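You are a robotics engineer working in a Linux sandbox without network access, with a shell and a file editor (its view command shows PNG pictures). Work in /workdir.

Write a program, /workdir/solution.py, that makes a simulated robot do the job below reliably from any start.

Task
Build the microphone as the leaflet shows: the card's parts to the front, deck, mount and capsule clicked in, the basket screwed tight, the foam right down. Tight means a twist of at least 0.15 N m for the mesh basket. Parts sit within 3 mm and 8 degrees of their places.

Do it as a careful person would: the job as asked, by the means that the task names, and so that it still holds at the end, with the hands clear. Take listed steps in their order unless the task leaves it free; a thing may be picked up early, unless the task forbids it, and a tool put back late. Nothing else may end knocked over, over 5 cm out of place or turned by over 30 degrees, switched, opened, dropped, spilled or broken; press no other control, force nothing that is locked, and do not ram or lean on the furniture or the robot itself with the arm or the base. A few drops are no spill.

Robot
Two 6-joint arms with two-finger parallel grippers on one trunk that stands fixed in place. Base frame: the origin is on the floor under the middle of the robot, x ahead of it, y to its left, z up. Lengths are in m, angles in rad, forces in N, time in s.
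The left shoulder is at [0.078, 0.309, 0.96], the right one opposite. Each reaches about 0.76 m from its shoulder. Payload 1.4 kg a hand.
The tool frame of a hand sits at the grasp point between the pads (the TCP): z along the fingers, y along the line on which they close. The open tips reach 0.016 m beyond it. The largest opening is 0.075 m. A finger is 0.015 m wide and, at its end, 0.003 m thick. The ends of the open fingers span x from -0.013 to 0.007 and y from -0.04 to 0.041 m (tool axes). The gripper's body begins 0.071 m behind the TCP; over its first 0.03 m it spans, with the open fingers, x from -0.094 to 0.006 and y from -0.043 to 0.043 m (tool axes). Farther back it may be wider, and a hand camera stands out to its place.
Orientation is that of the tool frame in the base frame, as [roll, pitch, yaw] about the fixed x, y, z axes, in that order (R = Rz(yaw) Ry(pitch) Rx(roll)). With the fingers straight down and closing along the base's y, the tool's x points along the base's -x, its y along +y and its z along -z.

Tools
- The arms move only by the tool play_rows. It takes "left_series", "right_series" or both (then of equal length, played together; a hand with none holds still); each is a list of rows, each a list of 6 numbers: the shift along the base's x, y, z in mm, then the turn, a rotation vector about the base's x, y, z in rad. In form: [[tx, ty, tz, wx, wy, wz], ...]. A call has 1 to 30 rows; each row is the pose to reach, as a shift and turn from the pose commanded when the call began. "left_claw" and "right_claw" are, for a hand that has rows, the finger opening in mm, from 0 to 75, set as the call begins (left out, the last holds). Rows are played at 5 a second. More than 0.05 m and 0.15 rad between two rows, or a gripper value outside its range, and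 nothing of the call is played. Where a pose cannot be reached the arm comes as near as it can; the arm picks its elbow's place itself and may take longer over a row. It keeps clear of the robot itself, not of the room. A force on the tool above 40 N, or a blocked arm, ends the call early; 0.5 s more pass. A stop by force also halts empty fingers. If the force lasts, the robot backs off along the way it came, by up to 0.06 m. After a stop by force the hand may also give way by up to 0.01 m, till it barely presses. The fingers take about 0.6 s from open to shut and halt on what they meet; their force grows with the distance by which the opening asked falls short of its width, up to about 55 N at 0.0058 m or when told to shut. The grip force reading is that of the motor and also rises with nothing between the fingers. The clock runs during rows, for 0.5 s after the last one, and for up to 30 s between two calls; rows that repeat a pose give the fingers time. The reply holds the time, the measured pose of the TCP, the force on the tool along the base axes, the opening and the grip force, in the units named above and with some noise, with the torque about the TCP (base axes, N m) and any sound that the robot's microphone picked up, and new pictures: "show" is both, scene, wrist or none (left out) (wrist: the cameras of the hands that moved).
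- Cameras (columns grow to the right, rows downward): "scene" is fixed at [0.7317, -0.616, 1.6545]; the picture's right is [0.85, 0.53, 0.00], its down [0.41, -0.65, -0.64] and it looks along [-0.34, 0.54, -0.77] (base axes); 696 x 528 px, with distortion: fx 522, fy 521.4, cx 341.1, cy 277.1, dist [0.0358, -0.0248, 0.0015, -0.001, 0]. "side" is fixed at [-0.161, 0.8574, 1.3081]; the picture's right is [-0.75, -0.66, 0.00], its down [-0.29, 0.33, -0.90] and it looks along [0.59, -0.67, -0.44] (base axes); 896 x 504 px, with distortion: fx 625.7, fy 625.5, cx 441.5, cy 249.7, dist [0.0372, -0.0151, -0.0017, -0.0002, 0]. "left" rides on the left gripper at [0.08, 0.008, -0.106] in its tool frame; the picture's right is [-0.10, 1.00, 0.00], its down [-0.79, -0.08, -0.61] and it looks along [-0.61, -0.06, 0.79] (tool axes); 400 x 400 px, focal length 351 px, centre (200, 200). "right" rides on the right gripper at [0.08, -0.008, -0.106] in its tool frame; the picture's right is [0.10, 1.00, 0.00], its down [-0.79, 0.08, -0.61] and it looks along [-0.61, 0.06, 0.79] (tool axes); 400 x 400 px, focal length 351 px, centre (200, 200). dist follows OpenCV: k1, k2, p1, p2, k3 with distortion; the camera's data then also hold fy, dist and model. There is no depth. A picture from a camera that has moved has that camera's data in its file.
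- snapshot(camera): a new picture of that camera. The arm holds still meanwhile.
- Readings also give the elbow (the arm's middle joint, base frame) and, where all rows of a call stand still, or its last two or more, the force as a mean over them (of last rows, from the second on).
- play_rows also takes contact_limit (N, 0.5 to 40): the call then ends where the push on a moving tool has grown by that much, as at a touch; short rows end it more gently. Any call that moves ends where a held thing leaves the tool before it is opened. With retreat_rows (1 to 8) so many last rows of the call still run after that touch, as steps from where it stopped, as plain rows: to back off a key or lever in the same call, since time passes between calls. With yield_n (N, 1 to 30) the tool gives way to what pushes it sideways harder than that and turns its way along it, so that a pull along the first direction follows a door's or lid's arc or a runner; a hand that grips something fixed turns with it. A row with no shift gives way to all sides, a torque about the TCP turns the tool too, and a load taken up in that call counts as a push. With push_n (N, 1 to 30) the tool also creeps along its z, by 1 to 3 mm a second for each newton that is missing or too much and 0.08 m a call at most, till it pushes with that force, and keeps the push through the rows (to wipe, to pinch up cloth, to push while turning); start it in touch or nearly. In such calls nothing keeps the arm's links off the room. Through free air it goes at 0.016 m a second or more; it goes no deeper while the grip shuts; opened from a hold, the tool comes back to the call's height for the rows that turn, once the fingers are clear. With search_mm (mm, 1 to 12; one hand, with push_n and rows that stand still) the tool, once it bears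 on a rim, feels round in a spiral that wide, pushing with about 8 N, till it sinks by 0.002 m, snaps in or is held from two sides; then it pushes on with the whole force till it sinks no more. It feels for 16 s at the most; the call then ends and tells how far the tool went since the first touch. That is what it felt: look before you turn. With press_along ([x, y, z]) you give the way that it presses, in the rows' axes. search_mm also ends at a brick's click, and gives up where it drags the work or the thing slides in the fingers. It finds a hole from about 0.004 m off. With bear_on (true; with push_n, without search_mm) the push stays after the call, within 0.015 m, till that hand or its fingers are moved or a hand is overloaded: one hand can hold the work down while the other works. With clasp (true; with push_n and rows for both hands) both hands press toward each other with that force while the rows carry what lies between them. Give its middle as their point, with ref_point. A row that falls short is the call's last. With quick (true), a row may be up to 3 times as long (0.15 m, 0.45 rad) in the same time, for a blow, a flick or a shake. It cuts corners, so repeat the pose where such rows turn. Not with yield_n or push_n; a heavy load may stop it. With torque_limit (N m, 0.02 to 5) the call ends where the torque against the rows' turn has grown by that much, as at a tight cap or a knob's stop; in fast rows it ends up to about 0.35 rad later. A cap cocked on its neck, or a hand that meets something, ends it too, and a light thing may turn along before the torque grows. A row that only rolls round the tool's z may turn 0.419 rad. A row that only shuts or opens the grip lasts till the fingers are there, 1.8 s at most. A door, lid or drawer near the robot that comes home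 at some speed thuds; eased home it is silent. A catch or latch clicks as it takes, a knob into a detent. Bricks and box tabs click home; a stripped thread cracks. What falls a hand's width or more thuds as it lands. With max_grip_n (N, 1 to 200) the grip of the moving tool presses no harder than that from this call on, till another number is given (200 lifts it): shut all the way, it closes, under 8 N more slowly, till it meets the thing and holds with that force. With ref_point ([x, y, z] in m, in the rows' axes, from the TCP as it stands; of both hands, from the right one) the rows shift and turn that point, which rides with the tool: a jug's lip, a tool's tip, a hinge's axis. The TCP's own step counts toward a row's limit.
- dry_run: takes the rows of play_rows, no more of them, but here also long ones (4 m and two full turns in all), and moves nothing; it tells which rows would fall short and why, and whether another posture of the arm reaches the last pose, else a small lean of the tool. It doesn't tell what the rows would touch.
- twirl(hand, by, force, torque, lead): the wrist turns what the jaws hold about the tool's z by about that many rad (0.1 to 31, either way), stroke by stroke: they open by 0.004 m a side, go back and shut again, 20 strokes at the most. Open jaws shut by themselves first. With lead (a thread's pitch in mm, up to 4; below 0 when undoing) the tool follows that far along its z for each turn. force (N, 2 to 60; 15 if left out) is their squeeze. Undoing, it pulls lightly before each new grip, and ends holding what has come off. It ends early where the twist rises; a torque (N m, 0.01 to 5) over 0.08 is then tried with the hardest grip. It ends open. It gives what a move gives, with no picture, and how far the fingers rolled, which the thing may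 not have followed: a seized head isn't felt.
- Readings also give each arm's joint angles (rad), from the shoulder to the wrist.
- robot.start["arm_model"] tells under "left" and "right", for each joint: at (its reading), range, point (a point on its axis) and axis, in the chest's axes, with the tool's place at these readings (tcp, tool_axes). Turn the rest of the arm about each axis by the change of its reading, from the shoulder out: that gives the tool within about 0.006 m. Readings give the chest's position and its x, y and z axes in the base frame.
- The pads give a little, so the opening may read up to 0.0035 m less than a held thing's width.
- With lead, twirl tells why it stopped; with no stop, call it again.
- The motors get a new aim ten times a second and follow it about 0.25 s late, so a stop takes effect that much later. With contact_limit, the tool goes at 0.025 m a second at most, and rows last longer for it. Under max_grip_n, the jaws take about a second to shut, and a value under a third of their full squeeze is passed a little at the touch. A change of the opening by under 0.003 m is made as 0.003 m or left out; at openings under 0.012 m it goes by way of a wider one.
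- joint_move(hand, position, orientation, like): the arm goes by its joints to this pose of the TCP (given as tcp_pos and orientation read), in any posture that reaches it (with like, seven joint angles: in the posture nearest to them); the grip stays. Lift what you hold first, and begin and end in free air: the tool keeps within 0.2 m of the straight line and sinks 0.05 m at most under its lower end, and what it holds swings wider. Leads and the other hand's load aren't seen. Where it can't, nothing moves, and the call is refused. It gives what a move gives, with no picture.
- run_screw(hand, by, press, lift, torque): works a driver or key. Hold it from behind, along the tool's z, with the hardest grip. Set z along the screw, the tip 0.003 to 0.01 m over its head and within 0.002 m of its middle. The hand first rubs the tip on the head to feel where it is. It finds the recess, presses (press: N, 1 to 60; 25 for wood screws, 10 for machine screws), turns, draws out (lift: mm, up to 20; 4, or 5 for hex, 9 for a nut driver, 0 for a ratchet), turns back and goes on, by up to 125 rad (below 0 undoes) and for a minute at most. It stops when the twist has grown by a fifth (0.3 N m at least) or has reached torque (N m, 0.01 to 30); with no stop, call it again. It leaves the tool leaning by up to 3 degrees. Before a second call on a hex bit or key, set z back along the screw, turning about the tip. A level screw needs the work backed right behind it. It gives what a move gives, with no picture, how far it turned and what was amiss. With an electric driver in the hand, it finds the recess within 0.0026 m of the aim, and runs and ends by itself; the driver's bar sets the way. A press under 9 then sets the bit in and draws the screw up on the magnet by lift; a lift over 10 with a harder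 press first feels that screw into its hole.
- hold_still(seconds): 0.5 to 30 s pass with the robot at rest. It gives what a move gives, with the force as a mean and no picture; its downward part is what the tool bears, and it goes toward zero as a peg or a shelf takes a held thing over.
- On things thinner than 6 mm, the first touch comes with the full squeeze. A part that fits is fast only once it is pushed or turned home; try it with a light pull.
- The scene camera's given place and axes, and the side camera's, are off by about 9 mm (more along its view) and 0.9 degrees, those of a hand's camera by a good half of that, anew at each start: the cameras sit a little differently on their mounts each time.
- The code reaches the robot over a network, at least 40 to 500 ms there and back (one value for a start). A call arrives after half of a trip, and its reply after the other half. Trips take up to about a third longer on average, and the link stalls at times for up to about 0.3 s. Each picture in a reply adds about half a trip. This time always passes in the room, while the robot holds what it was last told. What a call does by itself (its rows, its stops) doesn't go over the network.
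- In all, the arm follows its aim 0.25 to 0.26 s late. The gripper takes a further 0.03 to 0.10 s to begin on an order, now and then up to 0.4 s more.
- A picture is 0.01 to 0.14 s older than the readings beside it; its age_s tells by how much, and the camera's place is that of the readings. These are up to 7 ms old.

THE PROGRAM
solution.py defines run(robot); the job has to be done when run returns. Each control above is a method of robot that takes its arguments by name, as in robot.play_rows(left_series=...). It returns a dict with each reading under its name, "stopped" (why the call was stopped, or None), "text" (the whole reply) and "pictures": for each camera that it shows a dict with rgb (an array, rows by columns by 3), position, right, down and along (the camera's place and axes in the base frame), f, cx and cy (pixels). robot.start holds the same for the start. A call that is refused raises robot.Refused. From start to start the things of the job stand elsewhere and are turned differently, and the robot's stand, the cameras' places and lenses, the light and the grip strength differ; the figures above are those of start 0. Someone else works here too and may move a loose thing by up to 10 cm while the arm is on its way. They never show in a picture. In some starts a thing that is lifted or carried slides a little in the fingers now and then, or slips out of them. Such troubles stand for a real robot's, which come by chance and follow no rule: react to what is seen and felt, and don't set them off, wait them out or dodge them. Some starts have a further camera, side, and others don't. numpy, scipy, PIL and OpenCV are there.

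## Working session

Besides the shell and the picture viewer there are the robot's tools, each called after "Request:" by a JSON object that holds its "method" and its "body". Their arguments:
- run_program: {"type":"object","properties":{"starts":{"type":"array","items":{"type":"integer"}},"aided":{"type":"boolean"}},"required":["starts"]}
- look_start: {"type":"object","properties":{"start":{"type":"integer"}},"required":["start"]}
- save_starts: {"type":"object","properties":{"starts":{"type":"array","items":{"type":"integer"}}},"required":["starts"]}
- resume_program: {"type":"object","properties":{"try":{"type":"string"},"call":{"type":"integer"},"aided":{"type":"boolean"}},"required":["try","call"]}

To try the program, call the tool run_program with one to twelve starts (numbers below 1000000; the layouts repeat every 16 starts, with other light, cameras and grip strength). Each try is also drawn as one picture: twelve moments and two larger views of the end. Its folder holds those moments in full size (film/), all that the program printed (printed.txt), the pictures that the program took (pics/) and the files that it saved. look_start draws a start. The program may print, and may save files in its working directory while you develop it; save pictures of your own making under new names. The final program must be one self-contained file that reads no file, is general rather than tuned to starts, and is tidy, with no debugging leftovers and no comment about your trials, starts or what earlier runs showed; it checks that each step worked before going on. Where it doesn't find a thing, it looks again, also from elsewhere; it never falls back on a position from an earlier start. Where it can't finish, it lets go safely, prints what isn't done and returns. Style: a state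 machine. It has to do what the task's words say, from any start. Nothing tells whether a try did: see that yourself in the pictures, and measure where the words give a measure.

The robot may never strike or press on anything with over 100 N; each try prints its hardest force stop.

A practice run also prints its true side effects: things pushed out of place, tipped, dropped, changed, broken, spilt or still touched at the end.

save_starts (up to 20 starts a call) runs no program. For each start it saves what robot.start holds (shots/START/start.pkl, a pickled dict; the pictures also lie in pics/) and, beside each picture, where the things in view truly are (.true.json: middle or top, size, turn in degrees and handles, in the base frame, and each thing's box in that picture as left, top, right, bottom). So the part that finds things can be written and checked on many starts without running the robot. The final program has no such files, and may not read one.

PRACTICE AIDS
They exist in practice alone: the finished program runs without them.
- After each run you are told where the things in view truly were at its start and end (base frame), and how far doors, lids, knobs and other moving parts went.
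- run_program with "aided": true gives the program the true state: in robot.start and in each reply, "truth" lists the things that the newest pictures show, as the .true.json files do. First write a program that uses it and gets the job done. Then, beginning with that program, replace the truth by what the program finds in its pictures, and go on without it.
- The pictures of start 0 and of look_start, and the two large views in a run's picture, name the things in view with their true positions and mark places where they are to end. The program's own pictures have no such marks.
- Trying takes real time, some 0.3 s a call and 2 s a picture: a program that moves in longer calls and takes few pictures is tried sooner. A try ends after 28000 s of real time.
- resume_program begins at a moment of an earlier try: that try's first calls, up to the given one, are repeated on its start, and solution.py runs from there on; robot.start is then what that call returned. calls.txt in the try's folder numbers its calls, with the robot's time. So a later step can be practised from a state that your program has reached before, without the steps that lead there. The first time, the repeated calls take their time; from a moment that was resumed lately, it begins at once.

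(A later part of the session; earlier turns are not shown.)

```bash
cd /workdir && sed -n 1,343p src/m5_vision.py
```

```text
# ----------------------------------------------------------------------------- pictures

LOWEST_ROW = 316
WOBBLE = np.r_[[0.0006] * 3, [0.002] * 3]


class Placed:
    """Something with a shape whose pose follows from unknowns."""

    def __init__(self, place, unknowns=(), shape=None, name=""):
        self.place, self.unknowns, self.shape, self.name = place, list(unknowns), shape, name

    def pose(self):
        return self.place(*(u.value for u in self.unknowns))

    def linearised(self, columns, size):
        """The pose, and its twist about the room's origin for each standardised unknown in columns."""
        pose, twists = self.pose(), np.zeros((6, size))
        for k, unknown in enumerate(self.unknowns):
            if unknown in columns:
                values = [u.value for u in self.unknowns]
                values[k] = unknown.value + unknown.root.T * 1e-3
                change = difference(self.place(*values), pose) * 1e3
                change[:, :3] += np.cross(pose[:3, 3], change[:, 3:])
                twists[:, columns[unknown]] += change.T
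        return pose, twists


def fixed(pose, shape, name=""):
    return Placed(lambda: pose, (), shape, name)


def loose(pose, shape, spread, name="", pivot=ORIGIN):
    """A thing near a pose, free to shift and to turn about its pivot by the spreads, in the room's axes."""
    middle = pose @ frame(pivot)
    return Placed(lambda x: nudged(middle, x) @ frame(-pivot), [Unknown(np.maximum(spread, 1e-6))], shape, name)


class Stance(Placed):
    """Where a hand was when a reply came."""

    def __init__(self, arm):
        motors = arm.motors

        def place(errors, wobble):
            return arm.base(errors) @ chain(bent_joints(motors, errors))[0] @ small_motion(wobble)

        super().__init__(place, [arm.errors, Unknown(WOBBLE)])
        self.arm, self.opening = arm, arm.opening

    def carrying(self, local, unknowns=(), shape=None, name=""):
        """Something that rides on this hand; local gives its pose in the tool frame."""
        count = len(self.unknowns)
        return Placed(lambda *v: self.place(*v[:count]) @ local(*v[count:]), [*self.unknowns, *unknowns], shape, name)

    def fingers(self):
        return [self.carrying(lambda s=side: frame(Y * s * self.opening / 2), (), FINGERS[side], "finger")
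                for side in FINGERS]


class View:
    """A hand camera's picture."""

    def __init__(self, stance, picture, tint):
        self.stance, self.focal = stance, picture["f"]
        self.centre = np.array([picture["cx"], picture["cy"]]) - 0.5
        self.camera = stance.carrying(stance.arm.camera_seat, [stance.arm.errors])
        self.rgb, self.fingers = picture["rgb"], stance.fingers()
        self.balance(tint)

    def balance(self, tint):
        """Take colours against the one that the mat has in this camera."""
        self.image = cv2.GaussianBlur(self.rgb / np.float32(tint), (0, 0), 0.55)
        soft = cv2.GaussianBlur(self.image, (0, 0), 0.6) + np.float32(0.06)
        light = np.log(soft.mean(2))
        contrast = np.sqrt(cv2.blur((light - cv2.blur(light, (7, 7))) ** 2, (5, 5)))
        self.colours = np.dstack([np.log(soft[..., 0] / soft[..., 1]), np.log(soft[..., 2] / soft[..., 1]),
                                  light, contrast])
        self._misfits = {}

    def misfit(self, material):
        """How many spreads, squared, each pixel's hue lies from a material's."""
        if material not in self._misfits:
            middle, spread = np.float32(COLOURS[MATERIALS[material]])[:, :3]
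            self._misfits[material] = (((self.colours[..., :3] - middle) / spread) ** 2).sum(2)
        return self._misfits[material]

    def likeness(self, materials, pixels):
        """How well the pixels in each row suit that row's material, from 0 to 1."""
        result = np.ones(pixels.shape[:-1], np.float32)
        for material in set(materials) - {0}:
            rows = materials == material
            result[rows] = 1 / (1 + (read_pixels(self.misfit(material), pixels[rows]) / 7) ** 2)
        return result

    def project(self, local):
        return local[..., :2] / np.maximum(local[..., 2:], 1e-3) * self.focal + self.centre

    def rays(self, pixels):
        return np.concatenate([(pixels - self.centre) / self.focal, np.ones(pixels.shape[:-1] + (1,))], -1)

    def shows(self, pixels, border=3):
        return (pixels > border).all(-1) & (pixels[..., 0] < 399 - border) & (pixels[..., 1] < LOWEST_ROW)


def read_pixels(image, pixels):
    pixels = pixels.astype(np.float32)
    return cv2.remap(image, pixels[..., 0], pixels[..., 1], cv2.INTER_LINEAR, borderMode=cv2.BORDER_REPLICATE)


def passing(directions, centre, radius):
    """Which rays from the camera pass through a ball."""
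    return np.nonzero(centre @ centre - np.maximum(directions @ centre, 0) ** 2 <= radius ** 2)[0]


def cast(rays, scene):
    """Depth, thing number, material and normal at which rays from the camera first meet a scene of (shape, pose)."""
    depth, thing = np.full(len(rays), np.inf), np.full(len(rays), -1)
    material, normal = np.zeros(len(rays), int), np.zeros((len(rays), 3))
    directions = unit(rays)
    for number, (shape, pose) in enumerate(scene):
        R, place = pose[:3, :3], pose[:3, 3]
        within = passing(directions, R @ shape.centre + place, shape.radius)
        for solid in shape.solids if len(within) else ():
            near = within[passing(directions[within], R @ solid.centre + place, solid.radius)]
            if len(near):
                reach, normals = solid.hit(-place @ R, rays[near] @ R)
                first = reach < depth[near]
                near = near[first]
                depth[near], thing[near], material[near] = reach[first], number, solid.material
                normal[near] = normals[first] @ R.T
    return depth, thing, material, normal


class Traces:
    """Points of one thing in one view, each with the places across its edge where the picture has a like edge."""

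    def __init__(self, view, thing, points, across, places, weights):
        self.view, self.thing = view, thing
        self.points, self.across, self.places, self.weights = points, across, places, weights

    def errors(self, local):
        return (self.view.project(local) * self.across).sum(1)[:, None] - self.places

    def support(self, local, width):
        return self.weights * np.exp(-0.5 * (self.errors(local) / width) ** 2)


def strongest_peaks(profiles, offsets, weights, count):
    """Offsets and weights of the weightiest local maxima in each row of profiles."""
    before, middle, after = profiles[:, :-2], profiles[:, 1:-1], profiles[:, 2:]
    weights = weights[:, 1:-1] * ((middle > before) & (middle >= after))
    places = offsets[1:-1] + (offsets[1] - offsets[0]) / 2 * (before - after) / np.minimum(before + after - 2 * middle, -1e-9)
    best = np.argsort(-weights, 1)[:, :count]
    return np.take_along_axis(places, best, 1), np.take_along_axis(weights, best, 1)


def image_directions(view, local, tangents):
    pixels = view.project(local)
    along = unit(view.project(local + tangents * 1e-4) - pixels)
    return pixels, along, along[:, ::-1] * [-1, 1]


def trace_edges(view, thing, scene, number, reach):
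    """Match the visible edges of the scene's thing with this number, up to reach pixels away."""
    shape, pose = scene[number]
    if not len(passing(Z[None], transform(pose, shape.centre), shape.radius + 0.63 * norm(transform(pose, shape.centre)))):
        return None
    solids = shape.solids[:1] if shape is BOARD else shape.solids
    points, tangents = map(np.vstack, zip(*(solid.outline(inverse(pose)[:3, 3]) for solid in solids)))
    local = transform(pose, points)
    pixels, along, across = image_directions(view, local, tangents @ pose[:3, :3].T)
    keep = np.nonzero(view.shows(pixels) & (local[:, 2] > 0.03))[0]
    if len(keep) < 3:
        return None
    keep = keep[cast(view.rays(pixels[keep]), scene)[0] > local[keep, 2] - 0.0004]
    cells = np.c_[np.round(pixels[keep] / 3), np.round(heading(along[keep]) % np.pi)]
    keep = keep[np.unique(cells, True, axis=0)[1]]
    one, two = (cast(view.rays(pixels[keep] + across[keep] * s), scene) for s in (-1.2, 1.2))
    plain = (one[1] == two[1]) & (one[2] == two[2])
    worth = np.where(plain, 0.4 * (norm(one[3] - two[3]) > 0.5), 1.0) * ((one[1] == number) | (two[1] == number))
    if shape is BOARD:
        worth *= (one[1] == number) & (two[1] == number)
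    keep, sides, worth = keep[worth > 0], (one[2][worth > 0], two[2][worth > 0]), worth[worth > 0]
    if len(keep) < 3:
        return None
    pixels, along, across = pixels[keep], along[keep], across[keep]
    step = 0.5 if reach < 10 else 1.0
    offsets = np.arange(-reach, reach + 0.1, step)
    line = pixels[:, None] + across[:, None] * offsets[:, None]

    def strip(shift):
        return sum(read_pixels(view.image, line + (across * shift + along * t)[:, None]) for t in (-1.5, 0, 1.5)) / 3

    low, high = strip(-0.6), strip(0.6)
    change = norm(high - low)
    strength = change / (norm(high + low) / 2 + 0.5)
    weights = strength ** 2 / (strength ** 2 + 0.05 ** 2) * view.shows(line, 1) * worth[:, None]
    for side, shift in zip(sides, (-2, 2)):
        weights = weights * (0.05 + 0.95 * view.likeness(side, line + across[:, None] * shift))
    places, weights = strongest_peaks(change, offsets, weights, 4)
    return Traces(view, thing, points[keep], across, places + (pixels * across).sum(1)[:, None], weights)


def trace_grid(view, board, scene, number, reach):
    """Match the faint lines that are printed on the mat."""
    lengthwise = [(i * MAT_GRID[0], y, 0, 0, 1, 0) for i in (-1, 0, 1) for y in (np.arange(-10, 10) + 0.5) * MAT_GRID[1] / 2]
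    crosswise = [(x, j * MAT_GRID[1], 0, 1, 0, 0) for j in range(-5, 6) for x in (np.arange(-4, 4) + 0.5) * MAT_GRID[0] / 2]
    points, tangents = np.hsplit(np.array(lengthwise + crosswise), 2)
    pose = scene[number][1]
    local = transform(pose, points)
    pixels, along, across = image_directions(view, local, tangents @ pose[:3, :3].T)
    keep = view.shows(pixels, 12) & (local[:, 2] > 0.03) & (local[:, 2] < 0.45)
    keep[keep] = cast(view.rays(pixels[keep]), scene)[1] == number
    if keep.sum() < 3:
        return None
    pixels, along, across = pixels[keep], along[keep], across[keep]
    offsets = np.arange(-reach - 3, reach + 3.1, 0.5)
    line = pixels[:, None] + across[:, None] * offsets[:, None]
    light = np.array([read_pixels(view.image, line + along[:, None] * t).mean(2) for t in range(-8, 9)])
    even = (light.max((0, 2)) < 1.35 * light.min((0, 2))) & (view.likeness(np.ones(len(line), int), line).min(1) > 0.4)
    profile = np.log(light.mean(0) + 1e-3)
    ridge = profile[:, 4:-4] - np.maximum(profile[:, :-8], profile[:, 8:])
    weights = np.clip(ridge / 0.02, 0, 1) ** 2 * even[:, None]
    places, weights = strongest_peaks(profile[:, 4:-4], offsets[4:-4], weights, 2)
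    return Traces(view, board, points[keep], across, places + (pixels * across).sum(1)[:, None], weights)


def trace_rim(view, board, scene, number, reach):
    """Match the mat's outline by where its colour ends, which works from far off."""
    corners = np.array([(-1, -1, 0), (-1, 1, 0), (1, 1, 0), (1, -1, 0), (-1, -1, 0)]) * np.r_[MAT_HALF, 0]
    sides = [(np.linspace(a, b, 32)[1:-1], np.tile(unit(b - a), (30, 1))) for a, b in zip(corners, corners[1:])]
    points, tangents = map(np.vstack, zip(*sides))
    pose = scene[number][1]
    local = transform(pose, points)
    pixels, _, across = image_directions(view, local, tangents @ pose[:3, :3].T)
    across *= np.sign(((view.project(transform(pose, points * 0.99)) - pixels) * across).sum(1))[:, None]
    offsets = np.linspace(-reach, reach, 61)
    line = pixels[:, None] + across[:, None] * offsets[:, None]
    mat, table, wood = (view.likeness(np.full(len(line), MATERIALS.index(name)), line) for name in ("mat", "table", "wood"))
    outside = np.cumsum((np.maximum(table, wood) - mat) * view.shows(line, 1) * (local[:, 2:] > 0.05), 1)
    contrast = np.minimum(outside, outside - outside[:, -1:])
    places, weights = strongest_peaks(outside, offsets + reach / 60, np.clip(contrast / 4, 0, 1) ** 2, 1)
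    return Traces(view, board, points, across, places + (pixels * across).sum(1)[:, None], weights)


def scene_in(view, things):
    to_camera = inverse(view.camera.pose())
    return [(thing.shape, to_camera @ thing.pose()) for thing in things]


class Fit:
    """Adjusts unknowns until the edges of things lie on the edges in the pictures.

    sights lists (view, things to match, things that only hide); stages lists how far to look, in pixels.
    """

    def __init__(self, sights, unknowns, stages):
        self.unknowns = list(dict.fromkeys(unknowns))
        ends = np.cumsum([len(u.mean) for u in self.unknowns])
        self.columns = {u: slice(end - len(u.mean), end) for u, end in zip(self.unknowns, ends)}
        self.z = np.concatenate([np.linalg.solve(u.root, u.value - u.mean) for u in self.unknowns])
        for reach in stages:
            self.traces = []
            for view, matched, hiding in sights:
                scene = scene_in(view, [*matched, *hiding])
                for number, thing in enumerate(matched):
                    tracer = trace_rim if thing.shape is BOARD and reach > 20 else trace_edges
                    self.traces.append(tracer(view, thing, scene, number, reach))
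                    if thing.shape is BOARD and reach < 7:
                        self.traces.append(trace_grid(view, thing, scene, number, reach))
            self.traces = [t for t in self.traces if t is not None]
            for width in np.maximum(reach * np.array([0.5, 0.35, 0.25, 0.2]), 0.6):
                self._improve(width)

    def equations(self, width):
        """For each trace: its points' weights and errors, and how the errors change with the points and the unknowns."""
        linear = {}
        for trace in self.traces:
            for item in (trace.view.camera, trace.thing):
                if item not in linear:
                    linear[item] = item.linearised(self.columns, len(self.z))
            (camera, camera_twists), (pose, twists) = linear[trace.view.camera], linear[trace.thing]
            points = transform(pose, trace.points)
            local = transform(inverse(camera), points)
            support = trace.support(local, width)
            total = support.sum(1) + 1e-9
            error = (support * trace.errors(local)).sum(1) / total
            weight = total / (total + 0.15) / (3 * width ** 2)
            weight /= 1 + weight.sum() * width ** 2 / 60
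            slope = np.c_[trace.across, -(trace.across * local[:, :2]).sum(1) / local[:, 2]]
            slope = slope * (trace.view.focal / local[:, 2:]) @ camera[:3, :3].T
            yield weight, error, slope, np.c_[slope, np.cross(points, slope)] @ (twists - camera_twists)

    def _improve(self, width):
        self.information, pull = np.eye(len(self.z)), self.z.copy()
        for weight, error, _, rows in self.equations(width):
            self.information += rows.T @ (rows * weight[:, None])
            pull += rows.T @ (weight * error)
        self.z -= np.linalg.solve(self.information, pull)
        for unknown, columns in self.columns.items():
            unknown.value = unknown.mean + unknown.root @ self.z[columns]

    def agreement(self, thing, view=None):
        """The share of a thing's edge points that found their edge, and their number."""
        found = [t.support(transform(inverse(t.view.camera.pose()) @ thing.pose(), t.points), 1.0).max(1) > 0.12
                 for t in self.traces if t.thing is thing and view in (None, t.view)]
        found = np.concatenate(found + [np.zeros(0)])
        return found.sum() / max(len(found), 1), len(found)

    def learn(self, *unknowns):
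        """Let the result be the new belief about these unknowns."""
        covariance = np.linalg.inv(self.information)
        for unknown in unknowns:
            columns = self.columns[unknown]
            unknown.mean = unknown.value.copy()
            unknown.root = unknown.root @ np.linalg.cholesky(covariance[columns, columns])


def find_board(views):
    """A rough pose of the mat, from the ground that has its colour."""
    xs, ys = np.arange(0.15, 0.8, 0.005), np.arange(-0.7, 0.6, 0.005)
    x, y = grid(xs, ys)
    votes = np.zeros(len(x))
    for view in views:
        local = transform(inverse(view.camera.pose()), np.c_[x, y, np.full(len(x), MAT)])
        pixels = view.project(local)
        seen = np.nonzero(view.shows(pixels) & (local[:, 2] > 0.05) & (local[:, 2] < 0.8))[0]
        seen = seen[cast(view.rays(pixels[seen]), scene_in(view, view.fingers))[1] < 0]
        mat, table = (view.likeness(np.full(len(seen), MATERIALS.index(name)), pixels[seen, None])[:, 0]
                      for name in ("mat", "table"))
        votes[seen] += 1.0 * (mat > 0.6) - (table > 0.6) - 0.1
    votes = np.float32(votes.reshape(len(xs), len(ys)))
    best = []
    for yaw in np.radians(np.arange(-12, 13, 2)):
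        a, b = grid(np.arange(-36, 37) * 0.005, np.arange(-64, 65) * 0.005)
        inside = (np.abs(np.c_[a, b] @ about(Z, yaw)[:2, :2]) < MAT_HALF).all(1)
        score = cv2.filter2D(votes, -1, np.float32(inside.reshape(73, 129)), borderType=cv2.BORDER_CONSTANT)
        best.append((score.max(), yaw, score.argmax()))
    _, yaw, k = max(best)
    return frame((x[k], y[k], MAT), about(Z, yaw))
```

```bash
cd /workdir && cat dev/trace.py && ls runs/024_start11 | head -100 | tr '\n' ' '
```

```text
import pickle, time, traceback, sys
np.set_printoptions(precision=1, suppress=True, linewidth=190)
LOG = []; BASE = [0]; TRUE = {}; JOB = [None]; DRAW = [True]
_out = open('trace.txt', 'w')
def tr(*a): print(BASE[0] + len(LOG), *a, file=_out, flush=True)
NAMES={'foot':'microphone foot','card':'circuit card','tube':'body tube','deck':'capsule deck','mount':'capsule mount','capsule':'microphone capsule','basket':'mesh basket','foam':'foam hood'}
def truth(r):
    t = r.get('truth') or []
    t = t['things'] if isinstance(t, dict) else t
    return {x['name']: x for x in t}
_call = Rig.call
def _logged(self, control, **arguments):
    r = _call(self, control, **arguments)
    LOG.append(dict(name=control, args=arguments, reply=r))
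    if r['stopped']: tr('STOP', r['stopped'])
    if 'out of reach' in r['text']: tr('OUT', r['text'][r['text'].find('out of reach'):][:160].split('\n')[0])
    if r.get('heard'): tr('HEARD', r['heard'])
    for n, t in truth(r).items():
        if n in TRUE and norm(np.array(t['centre']) - TRUE[n]['centre']) > .002 and not (JOB[0] and JOB[0].to_do and NAMES[JOB[0].part.name] == n):
            tr('MOVED', n, (np.array(t['centre']) - TRUE[n]['centre']) * 1e3)
        TRUE[n] = t
    return r
Rig.call = _logged
def true_rel(rig, part):
    T = truth(rig.reply); n = NAMES[part.name]
    if n not in T or NAMES['foot'] not in TRUE: return ''
    a, b = T[n], TRUE[NAMES['foot']]
    return f"TRUE xy{(np.array(a['centre']) - b['centre'])[:2] * 1e3} z{a['foot_top_z'][0] * 1e3 - 769:.0f} yaw{wrapped(a['yaw'] - b['yaw'], 360):.0f} tilt{a['tilt']:.0f}"
_Fit = Fit.__init__; LAST = [None]
def _fit(self, sights, *a): _Fit(self, sights, *a); LAST[0] = self, sights
Fit.__init__ = _fit
def draw_last(name):
    fit, sights = LAST[0]; ims = []
    for view, _, _ in sights:
        im = cv2.resize((255 * (view.rgb[..., ::-1] / 255.) ** .7).astype(np.uint8), None, fx=2, fy=2, interpolation=cv2.INTER_CUBIC)
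        for t in fit.traces:
            if t.view is view:
                loc = transform(inverse(view.camera.pose()) @ t.thing.pose(), t.points); ok = t.support(loc, 1.).max(1) > .12
                for p, o in zip(view.project(loc), ok): cv2.circle(im, tuple(np.round(((p + .5) * 2 - .5) * 4).astype(int).tolist()), 3, (0, 255, 0) if o else (255, 0, 255), -1, cv2.LINE_AA, 2)
        ims.append(cv2.rotate(im[:640], cv2.ROTATE_180))
    cv2.imwrite(name, np.hstack(ims), [1, 90])
_examine = Bench.examine
def _drawn(self, arms, parts, spreads=None, stages=FROM_AFAR, trials=None):
    p = parts[0]; arm = self.holder(p); before = arm.grip if arm else p.pose
    r = _examine(self, arms, parts, spreads, stages, trials)
    if DRAW[0]: draw_last(f'ex{BASE[0] + len(LOG):04d}.jpg')
    d = difference(arm.grip if arm else p.pose, before) * [1e3, 1e3, 1e3, 57.3, 57.3, 57.3]; s = ''
    if p.base and p.base in self.built:
        pose = arm.pose() @ arm.grip if arm else p.pose; L = inverse(p.home()) @ p.likest(pose, p.home())
        if norm(L[:2, 3]) < .02: s = f'off{L[:3, 3] * 1e3}{rotation_vector(L[:3, :3]) * 57.3} ' + true_rel(self.rig, p)
    tr('  ex', 'T' * (trials is not None), p.name, ' '.join(f'{a * 100:.0f}/{n}' for a, n in r.values()), f'd{d}', s)
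    return r
Bench.examine = _drawn
def wrap(cls, name, show):
    f = getattr(cls, name)
    def g(self, *a, **k):
        r = f(self, *a, **k); s = show(self, r, *a, **k)
        if s: tr(s)
        return r
    setattr(cls, name, g)
def _found(self, r, part, *a):
    t = TRUE.get(NAMES[part.name]); c = transform(r.pose, part.shape.centre)
    return f'  find {part.name} agr{r.agreement:.2f} odds{r.odds / max(r.size, 1):.2f} n{r.size:.0f} at{c * 1e3} up{r.pose[:3, 2] * 10}' + (f" err{(c - t['centre']) * 1e3}" if t else '')
wrap(Finder, 'find', _found)
wrap(Finder, 'find_leaflet', lambda s, r, b: f'  leaflet {r.agreement:.2f} {r.pose[:3, 3] * 1e3}')
wrap(Evidence, 'darkness', lambda s, r, m, p: f'  marks {r}' if len(r) == 2 else '')
wrap(Bench, 'calibrate', lambda s, r, v: f'  calibrate {r[1]:.2f} {s.board[:3, 3] * 1e3}')
wrap(Fitter, 'press', lambda s, r, arm, f: f'    press {f:.0f} h{s.height(arm) * 1e3:.1f}')
wrap(Fitter, 'sink', lambda s, r, arm, f: f'    sink {f * 1e3:.0f} h{s.height(arm) * 1e3:.1f}')
wrap(Fitter, 'lower', lambda s, r, arm, f: f'    lower {f * 1e3:.0f} h{s.height(arm) * 1e3:.1f}')
wrap(Fitter, 'stroke', lambda s, r, arm, tools, axis, tw: f'    stroke {r[0]:.1f} {r[1]} ' + ' '.join(f'{t * 1e3:.0f}' for t in tw[-int(r[0] / .2 + 1.5):]))
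wrap(Hands, 'take', lambda s, r, part, m: f'  taken w{m.arm.opening * 1e3:.1f}/{m.width * 1e3:.1f} dev{difference(inverse(m.arm.grip), m.hold)[:3] * 1e3}')
wrap(Job, 'after', lambda s, r, st, t: f'TROUBLE {t}')
def _chosen(s, r):
    m = s.move
    if r is State.TAKE: return f'  move {m.arm.hand} cost{m.cost:.1f} w{m.width * 1e3:.0f} lean{np.degrees(lean(m.hold)):.0f} through={m.through} goal={None if m.goal is None else (m.goal[:3, 3] * 1e3, m.goal[:3, 2] * 10)}'
wrap(Job, 'choose', _chosen)
def snapshot_of(job, state):
    b = job.bench; P = b.parts; ix = lambda L: [P.index(p) for p in L]
    plain = lambda o, skip: {k: v for k, v in o.__dict__.items() if k not in skip}
    return dict(calls=BASE[0] + len(LOG), state=state, tint=b.tint, board=b.board, leaflet=b.leaflet, furniture=[(x.pose, x.half, x.round) for x in b.furniture], poses=[p.pose for p in P],
                pen=[p.holds.penalties for p in P], built=ix(b.built), lost=ix(b.lost), to_do=ix(job.to_do), sounds=job.rig.sounds, job=plain(job, ('robot', 'rig', 'bench', 'hands', 'scout', 'fitter', 'to_do', 'move', 'arms') + STATES),
                jarms=[a.hand for a in job.arms], move=job.move and tuple(job.move._replace(arm=job.move.arm.hand)), true=TRUE, random=job.scout.random,
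                arms={h: dict(plain(a, ('errors', 'held')), E=a.errors.__dict__, H=P.index(a.held) if a.held else None) for h, a in job.rig.arms.items()})
STATES = tuple(s.value for s in State)
def restore(job, s):
    b = job.bench; P = b.parts; A = job.rig.arms; BASE[0] = s['calls']; TRUE.update(s['true']); job.scout.random = s['random']
    b.tint, b.board, b.leaflet = s['tint'], s['board'], s['leaflet']; b.furniture = [Block(*x) for x in s['furniture']]
    b.built, b.lost, job.to_do = ([P[i] for i in s[k]] for k in ('built', 'lost', 'to_do')); job.rig.sounds = s['sounds']; job.__dict__.update(s['job'])
    for p, T, pen in zip(P, s['poses'], s['pen']):
        p.pose = T
        if len(pen) == len(p.holds.penalties): p.holds.penalties[:] = pen
    job.arms = [A[h] for h in s['jarms']]; job.move = s['move'] and Transfer(*s['move'])._replace(arm=A[s['move'][1]])
    for h, a in A.items():
        d = dict(s['arms'][h]); a.errors.__dict__.update(d.pop('E')); k = d.pop('H'); a.held = None if k is None else P[k]; a.__dict__.update(d)
    return State(s['state'])
def _state(name):
    f = getattr(Job, name)
    def g(self):
        tr(name.upper(), self.part.name if self.to_do else '', f"t{self.rig.reply['clock']:.0f}")
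        if DRAW[0] and name not in ('next_part', 'survey'): pickle.dump(snapshot_of(self, name), open(f'c{BASE[0] + len(LOG):04d}_{name}.state', 'wb'))
        return f(self)
    setattr(Job, name, g)
for _n in STATES: _state(_n)
_arm_init = Arm.__init__
def _init(self, hand, reply):
    _arm_init(self, hand, reply if hand in (reply.get('pictures') or {}) else dict(reply, pictures={hand: dict(position=ORIGIN, right=X, down=Y, along=Z)}))
Arm.__init__ = _init
def run(robot):
    job = JOB[0] = Job(robot); TRUE.update(truth(robot.start))
    try:
        job.run(*([restore(job, STATE)] if STATE else []))
    except Exception:
        tr(traceback.format_exc()); print('CRASH', traceback.format_exc()[-400:])
    finally:
        if DRAW[0]: pickle.dump(dict(start=robot.start, log=LOG, base=BASE[0]), open('log.pkl', 'wb'))
c0031_choose.state c0031_locate.state c0031_take.state c0052_set_down.state c0059_choose.state c0059_take.state c0077_set_down.state c0080_recover.state c0085_locate.state c0095_choose.state c0095_take.state c0114_insert.state c0131_check.state c0132_push_home.state c0132_recover.state c0134_check.state c0134_choose.state c0134_locate.state c0139_choose.state c0139_take.state c0153_insert.state c0195_check.state c0196_choose.state c0196_take.state c0208_insert.state c0228_check.state c0229_choose.state c0229_take.state c0243_insert.state c0310_check.state c0311_recover.state c0314_locate.state c0326_choose.state c0326_recover.state c0328_choose.state c0328_locate.state c0328_recover.state c0330_choose.state c0330_locate.state c0330_recover.state c0332_choose.state c0332_locate.state c0332_recover.state c0334_choose.state c0334_locate.state c0334_recover.state c0336_choose.state c0336_give_up.state c0336_locate.state c0338_finish.state calls.txt ex0036.jpg ex0059.jpg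 ex0062.jpg ex0079.jpg ex0080.jpg ex0082.jpg ex0083.jpg ex0100.jpg ex0119.jpg ex0125.jpg ex0132.jpg ex0139.jpg ex0143.jpg ex0156.jpg ex0166.jpg ex0175.jpg ex0187.jpg ex0190.jpg ex0196.jpg ex0200.jpg ex0211.jpg ex0212.jpg ex0213.jpg ex0214.jpg ex0218.jpg ex0219.jpg ex0220.jpg ex0221.jpg ex0229.jpg ex0233.jpg ex0247.jpg ex0248.jpg ex0249.jpg ex0250.jpg ex0269.jpg ex0278.jpg ex0287.jpg ex0296.jpg ex0311.jpg film film.png log.pkl pics printed.txt solution.py trace.txt 
```

```bash
cd /workdir && cat src/m7_find.py
```

```text
# ----------------------------------------------------------------------------- finding things

COLOUR_LOW, COLOUR_STEP = np.array([-1.5, -1.9, -2.7, 0]), np.array([0.1, 0.1, 0.3, 0.06])
COLOUR_BINS = (34, 32, 14, 7)
COARSE_PIXELS = np.stack(np.meshgrid(np.arange(0, 400, 2), np.arange(0, LOWEST_ROW, 2)), -1)
SIGHT_LINES = unit(np.array([v for v in itertools.product(range(-2, 3), repeat=3) if np.abs(v).max() == 2]))
DEVICE_TOP = 0.836
AT_REST = np.array([0.004, 0.004, 0.0004, 0.004, 0.004, 0.08])
IN_NEST = np.array([0.001, 0.001, 0.0005, 0.02, 0.02, 0.03])
LEANING = np.array([0.003, 0.003, 0.002, 0.08, 0.08, 0.08])


@functools.cache
def surface(shape, count=400):
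    """Evenly spread points on a shape with their normals and materials, the sight lines open to them, and its area."""
    triangles, normals = (np.vstack([getattr(solid, name) for solid in shape.solids]) for name in ("triangles", "facing"))
    materials = np.concatenate([np.full(len(solid.facing), solid.material) for solid in shape.solids])
    areas = np.cumsum(norm(np.cross(triangles[:, 1] - triangles[:, 0], triangles[:, 2] - triangles[:, 0])) / 2)
    which, a, b = Halton(3, seed=0).random(3 * count).T
    which = np.searchsorted(areas, which * areas[-1])
    points = np.einsum("kn,nkj->nj", [1 - np.sqrt(a), np.sqrt(a) * b, np.sqrt(a) * (1 - b)], triangles[which])
    bare = ~np.any([solid.contains(points + normals[which] * 1e-5) for solid in shape.solids], 0)
    points, which = points[bare][:count], which[bare][:count]
    eyes = shape.centre + SIGHT_LINES * 10 * shape.radius
    open_ = [(cast(points - eye, [(shape, frame(-eye))])[0] > 0.999) | (((eye - points) * normals[which]).sum(1) < 0)
             for eye in eyes]
    return np.float32(points), np.float32(normals[which]), materials[which], np.array(open_), areas[-1] * bare.mean()


def colour_density(colours, material):
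    middle, spread = np.float32(COLOURS[MATERIALS[material]])
    return 0.036 / spread.prod() * (1 + (((colours - middle) / spread) ** 2).sum(-1) / 5) ** -4.5


class Evidence:
    """How much likelier some views get when a shape is added to the things that are already placed."""

    def __init__(self, views, things):
        self.views = views
        self.eyes = np.array([view.camera.pose() for view in views])
        colours = np.array([view.colours[:LOWEST_ROW] for view in views])
        cells = np.clip(((colours - COLOUR_LOW) / COLOUR_STEP).astype(int), 0, np.array(COLOUR_BINS) - 1)
        cells = np.ravel_multi_index(np.moveaxis(cells, -1, 0), COLOUR_BINS)
        counts = np.bincount(cells.ravel(), minlength=np.prod(COLOUR_BINS)).reshape(COLOUR_BINS) / cells.size
        self.colours = colours
        self.common = np.float32(gaussian_filter(counts, 0.6).ravel() / COLOUR_STEP.prod() + 0.003)[cells]
        self.depth, self.usual = np.full(cells.shape, np.inf, np.float32), self.common.copy()
        self._odds = {}
        for k, view in enumerate(views):
            self._paint(k, [*things, *view.fingers])

    def _paint(self, k, things):
        view = self.views[k]
        depth, _, material, _ = cast(view.rays(COARSE_PIXELS.reshape(-1, 2)), scene_in(view, things))
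        depth, material = (a.reshape(COARSE_PIXELS.shape[:2]).repeat(2, 0).repeat(2, 1) for a in (depth, material))
        front = depth < self.depth[k]
        self.depth[k][front], self.usual[k][front] = depth[front], self.common[k][front]
        for kind in set(np.unique(material[front])) - {0}:
            where = front & (material == kind)
            self.usual[k][where] = (self.common[k][where] + colour_density(self.colours[k][where], kind)) / 2

    def add(self, thing):
        for k in range(len(self.views)):
            self._paint(k, [thing])
        self._odds = {}

    def odds(self, shape):
        """For each view and each of the shape's materials, the log odds of every pixel; and those materials."""
        if shape not in self._odds:
            kinds = np.unique([solid.material for solid in shape.solids])
            ratios = [colour_density(self.colours, kind) / self.usual for kind in kinds if kind]
            ratios = [np.max(ratios, 0).clip(min=1)] * (0 in kinds) + ratios
            self._odds = {shape: (np.log(np.clip(np.stack(ratios, 1), 0.1, 12)), kinds)}
        return self._odds[shape]

    def guess(self, shape, poses, count):
        """The log odds of a shape in each of many poses, reckoned from so many points of its surface."""
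        points, normals, materials, open_, area = surface(shape)
        points, normals, count = points[:count], normals[:count], min(count, len(points))
        odds, kinds = self.odds(shape)
        layer = np.searchsorted(kinds, materials[:count]) * odds[0, 0].size
        total = np.zeros(len(poses))
        for k, view in enumerate(self.views):
            local = np.float32(inverse(self.eyes[k]) @ poses)
            middle = transform(local, shape.centre)
            rows = np.nonzero((np.abs(middle[:, :2]).max(1) < 0.57 * middle[:, 2] + shape.radius) & (middle[:, 2] > 0.03))[0]
            local = local[rows]
            eye = inverse(local)[:, :3, 3]
            x, y, z = np.moveaxis(local[:, :3, :3] @ points.T + local[:, :3, 3:], 1, 0)
            z = np.maximum(z, 0.02)
            u, v = (np.rint(a / z * np.float32(view.focal) + np.float32(c)).astype(np.int32) for a, c in zip((x, y), view.centre))
            shown = (u >= 0) & (u < 400) & (v >= 0) & (v < LOWEST_ROW)
            pixel = (v * 400 + u) * shown
            shown &= open_[((eye - shape.centre) @ SIGHT_LINES.T).argmax(1), :count] & (z < self.depth[k].take(pixel) + 0.004)
            size = np.maximum(np.float32(eye) @ normals.T - (points * normals).sum(1), 0) / (z * z * z)
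            total[rows] += (odds[k].take(pixel + layer) * size * shown).sum(1) * view.focal ** 2 * area / count
        return total

    def weigh(self, shape, pose):
        """The log odds of a shape in one pose, and the number of pixels that it shows with, for each view."""
        odds, kinds = self.odds(shape)
        result = np.zeros((len(self.views), 2))
        for k, view in enumerate(self.views):
            local = inverse(self.eyes[k]) @ pose
            corners = view.project(transform(local, shape.corners))
            low, high = (np.clip(c, 0, (400, LOWEST_ROW)).astype(int) for c in (corners.min(0), corners.max(0) + 1))
            step = 1 + int(np.sqrt((high - low).prod()) / 70)
            u, v = grid(*(np.arange(a, b, step) for a, b in zip(low, high)))
            depth, _, material, _ = cast(view.rays(np.c_[u, v]), [(shape, local)])
            shown = depth < self.depth[k, v, u] + 0.004
            result[k] = np.array([odds[k, np.searchsorted(kinds, material[shown]), v[shown], u[shown]].sum(), shown.sum()]) * step ** 2
        return result.T

    def darkness(self, mark, poses):
        """How much the pictures speak for a dark mark in each of these poses, in pixels."""
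        total = np.zeros(len(poses))
        for k, view in enumerate(self.views):
            local = transform(inverse(self.eyes[k]) @ poses, mark.points)
            pixels, middle = view.project(local), local.mean(1)
            shown = (view.shows(pixels) & (local[..., 2] < read_pixels(self.depth[k].clip(max=9), pixels) + 0.004)).all(1)
            facing = np.maximum(-((poses[:, :3, 2] @ self.eyes[k][:3, :3]) * middle).sum(1), 0)
            contrast = read_pixels(np.ascontiguousarray(view.colours[..., 2]), pixels) @ mark.weights
            total += shown * mark.area * facing * view.focal ** 2 / middle[:, 2] ** 3 * (contrast / mark.contrast - 0.5)
        return total

    def climb(self, shape, poses, spread, rounds, count, constrain=lambda poses: poses):
        """Improve each pose by ever smaller random nudges. Returns them, best first."""
        random = np.random.default_rng(0)
        for scale in np.geomspace(1, 0.2, rounds):
            nudges = random.normal(size=(12, len(poses), 6)) * spread * scale
            nudges[0] = 0
            trials = constrain(nudged(poses @ frame(shape.centre), nudges) @ frame(-shape.centre))
            scores = self.guess(shape, trials.reshape(-1, 4, 4), count).reshape(len(nudges), -1)
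            poses = trials[scores.argmax(0), np.arange(len(poses))]
        return poses[np.argsort(-scores.max(0))]


def distinct(poses, turns, pivot, apart, angle, count):
    """The first few poses that differ from each other by a shift of the pivot or by a turn."""
    chosen = []
    while len(poses) and len(chosen) < count:
        chosen.append(poses[0])
        alike = np.einsum("nij,tij->nt", poses[:, :3, :3], (poses[0] @ turns)[:, :3, :3]).max(1) >= 1 + 2 * np.cos(angle) - 1e-9
        poses = poses[~alike | (norm(transform(poses, pivot) - transform(poses[0], pivot)) > apart)]
    return np.array(chosen)


def attitudes(part, rests):
    """The different poses at the origin that these rests of a part come to, turned all round."""
    poses = np.vstack([turned(Z, ALL_ROUND) @ rest for rest in rests])
    return distinct(poses, part.turns, ORIGIN, 0.1, 0.3, len(poses))


class Sighting(NamedTuple):
    """A pose with its log odds, its size in pixels and the share of its edges that the pictures have."""
    pose: np.ndarray
    odds: float
    size: float
    agreement: float

    def is_sure(self):
        return self.agreement > 0.53 and self.odds > 0.1 * self.size > 15

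    def merit(self):
        return (max(self.odds, 0) + 0.3 * self.size) * self.agreement ** 1.5


class Finder:
    """Finds where a part lies on the bench, from some views."""

    def __init__(self, views, things, shelves):
        self.views, self.things, self.shelves = views, list(things), shelves
        self.evidence = Evidence(views, things)

    def ground(self, points):
        """The height of what lies under these points."""
        height = np.full(points.shape[:-1], TABLE)
        for shelf in self.shelves:
            over = shelf.distance(points * [1, 1, 0] + Z * shelf.pose[2, 3]) < 0
            height[over] = np.maximum(height[over], shelf.top())
        return height

    def grounded(self, shape, poses):
        points = transform(poses, shape.outer)
        return shifted(poses, Z * (self.ground(points) - points[..., 2]).max(-1)[..., None])

    def candidates(self, part, low, high):
        """Likely poses of a part whose middle lies between two corners on the ground."""
        shape, evidence = part.shape, self.evidence
        step = np.clip(shape.radius / 3.5, 0.006, 0.02)
        x, y = grid(*(np.arange(a, b + step, step) for a, b in zip(low, high)))
        places = np.c_[x, y, 0 * x]
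        places = frame(places + Z * self.ground(places)[:, None])
        ways = attitudes(part, [*part.rests, *part.leans])
        poses = places[:, None] @ ways[np.random.default_rng(0).integers(len(ways), size=(len(x), 2))]
        poses = poses.reshape(-1, 4, 4)
        for count, keep in ((16, 1500), (64, 300)):
            poses = poses[np.argsort(-evidence.guess(shape, poses, count))[:keep]]
        peaks = transform(distinct(poses, part.turns, shape.centre, shape.radius, np.pi, 3), shape.centre)
        poses = (frame(peaks * [1, 1, 0])[:, None] @ ways).reshape(-1, 4, 4)
        ground = functools.partial(self.grounded, shape)
        poses = evidence.climb(shape, poses, [step, step, 0, 0, 0, 0.25], 6, 100, ground)
        level = distinct(poses, part.turns, shape.centre, 0.008, 0.6, 4)
        middle = frame(transform(level[0], shape.centre))
        level = np.vstack([level, middle @ turned(Z, [np.pi]) @ inverse(middle) @ level[0]])
        level = evidence.climb(shape, level, [0.003, 0.003, 0, 0, 0, 0.12], 8, 400, ground)
        leaning = evidence.climb(shape, np.vstack([level, level]), [0.004, 0.004, 0, 0.25, 0.25, 0.2], 14, 300, ground)
        return level, distinct(leaning, part.turns, shape.centre, 0.008, 0.4, 3)

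    def refine(self, shape, pose, spread, stages=(7, 4, 2.5)):
        """The sighting that fits the edges best, near a pose."""
        shown = self.evidence.weigh(shape, pose)[1]
        thing = loose(pose, shape, spread, pivot=shape.centre)
        sights = [(self.views[k], [thing], [*self.things, *self.views[k].fingers]) for k in np.argsort(-shown)[:5] if shown[k]]
        fit = Fit(sights, thing.unknowns, stages)
        odds, size = self.evidence.weigh(shape, thing.pose()).sum(1)
        return Sighting(rigid(thing.pose()), odds, size, fit.agreement(thing)[0])

    def find(self, part, low, high, nests=()):
        """The best sighting of a part between two corners on the ground, or in one of its nests."""
        level, leaning = self.candidates(part, low, high)
        options = [self.refine(part.shape, pose, AT_REST) for pose in level]
        options += [self.choose(part, nests, IN_NEST)] if len(nests) else []
        best = max(options, key=Sighting.merit)
        tilted = [self.refine(part.shape, pose, LEANING) for pose in leaning]
        tilted = [s for s in tilted if abs((self.grounded(part.shape, s.pose) - s.pose)[2, 3]) < 0.004]
        tilted = max(tilted, key=Sighting.merit, default=best)
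        askew = np.abs(tilted.pose[2, :3] - best.pose[2, :3]).max() > 0.07
        best = tilted if askew and tilted.merit() > 1.04 * best.merit() else best
        return best._replace(pose=self.by_mark(part, best.pose)) if part.mark else best

    def by_mark(self, part, pose):
        """Of the poses that look alike but for the part's mark, the one with the mark where the pictures have it."""
        poses = pose @ part.mark.turns
        return poses[self.evidence.darkness(part.mark, poses).argmax()]

    def choose(self, part, poses, spread):
        """The best sighting of a part near one of these poses."""
        poses = poses[np.argsort(-self.evidence.guess(part.shape, poses, 200))]
        poses = distinct(poses, part.turns, part.shape.centre, 0.003, 0.12, 5)
        return max((self.refine(part.shape, pose, spread) for pose in poses), key=Sighting.merit)

    def find_leaflet(self, board):
        x, y, side = grid(np.arange(-0.08, 0.09, 0.01), np.arange(0.47, 0.75, 0.01), (-1, 1))
        poses = board @ frame(np.c_[x, side * y, 0 * x + TABLE - MAT])
        poses = distinct(poses[np.argsort(-self.evidence.guess(LEAFLET, poses, 400))], np.eye(4)[None], ORIGIN, 0.028, 1, 12)
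        return max((self.refine(LEAFLET, pose, [0.02, 0.02, 0, 0, 0, 0.04], (20, 14, 9, 5, 2.5)) for pose in poses),
                   key=lambda sighting: sighting.agreement ** 6 * sighting.size)

    def devices(self, board):
        """Blocks that cover whatever stands behind the board, from where the bare table ends."""
        xs, ys = np.arange(0.114, 0.22, 0.003), np.arange(-0.47, 0.48, 0.02)
        y, x = grid(ys, xs)
        points = transform(board, np.c_[x, y, 0 * x + TABLE - MAT])
        bare, seen = np.zeros((2, len(x)))
        for view, eye, depth in zip(self.views, self.evidence.eyes, self.evidence.depth):
            local = transform(inverse(eye), points)
            pixels = view.project(local)[:, None]
            shown = view.shows(pixels)[:, 0] & (local[:, 2] > 0) & (read_pixels(depth.clip(max=9), pixels)[:, 0] > local[:, 2])
            weight = shown * (eye[0, 3] < points[:, 0]) / local[:, 2] ** 2
            bare += weight * view.likeness(np.full(len(x), MATERIALS.index("table")), pixels)[:, 0]
            seen += weight
        taken = ((bare + 1) / (seen + 2) < 0.35).reshape(len(ys), len(xs))
        taken = taken & np.c_[taken[:, 2:], np.ones((len(ys), 2), bool)]
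        taken[:, -1] = True
        known = (seen.reshape(taken.shape) > 0).mean(1) > 0.5
        blocks = []
        for low, high in itertools.pairwise((-1, -0.3, -0.15, 0, 0.15, 0.3, 1)):
            near = known & (ys > low - 0.08) & (ys < high + 0.08)
            front = np.percentile(xs[taken.argmax(1)][near], 25) if near.sum() > 2 else xs[0]
            blocks.append(box_between((front - 0.007, low - 0.01, -0.05), (0.6, high + 0.01, DEVICE_TOP - MAT), board))
        return blocks

    def accept(self, shape, pose):
        self.things.append(fixed(pose, shape))
        self.evidence.add(self.things[-1])
```

```bash
cd /workdir && python3 -c "
import cv2,numpy as np
R='runs/024_start11/'
a=cv2.imread(R+'ex0247.jpg'); b=cv2.imread(R+'ex0211.jpg')
print(a.shape)
im=np.vstack([a[:520],b[:520]])
cv2.imwrite('/tmp/m.png',cv2.resize(im,None,fx=.9,fy=.9,interpolation=cv2.INTER_AREA))"
```

```text
(640, 1600, 3)
```

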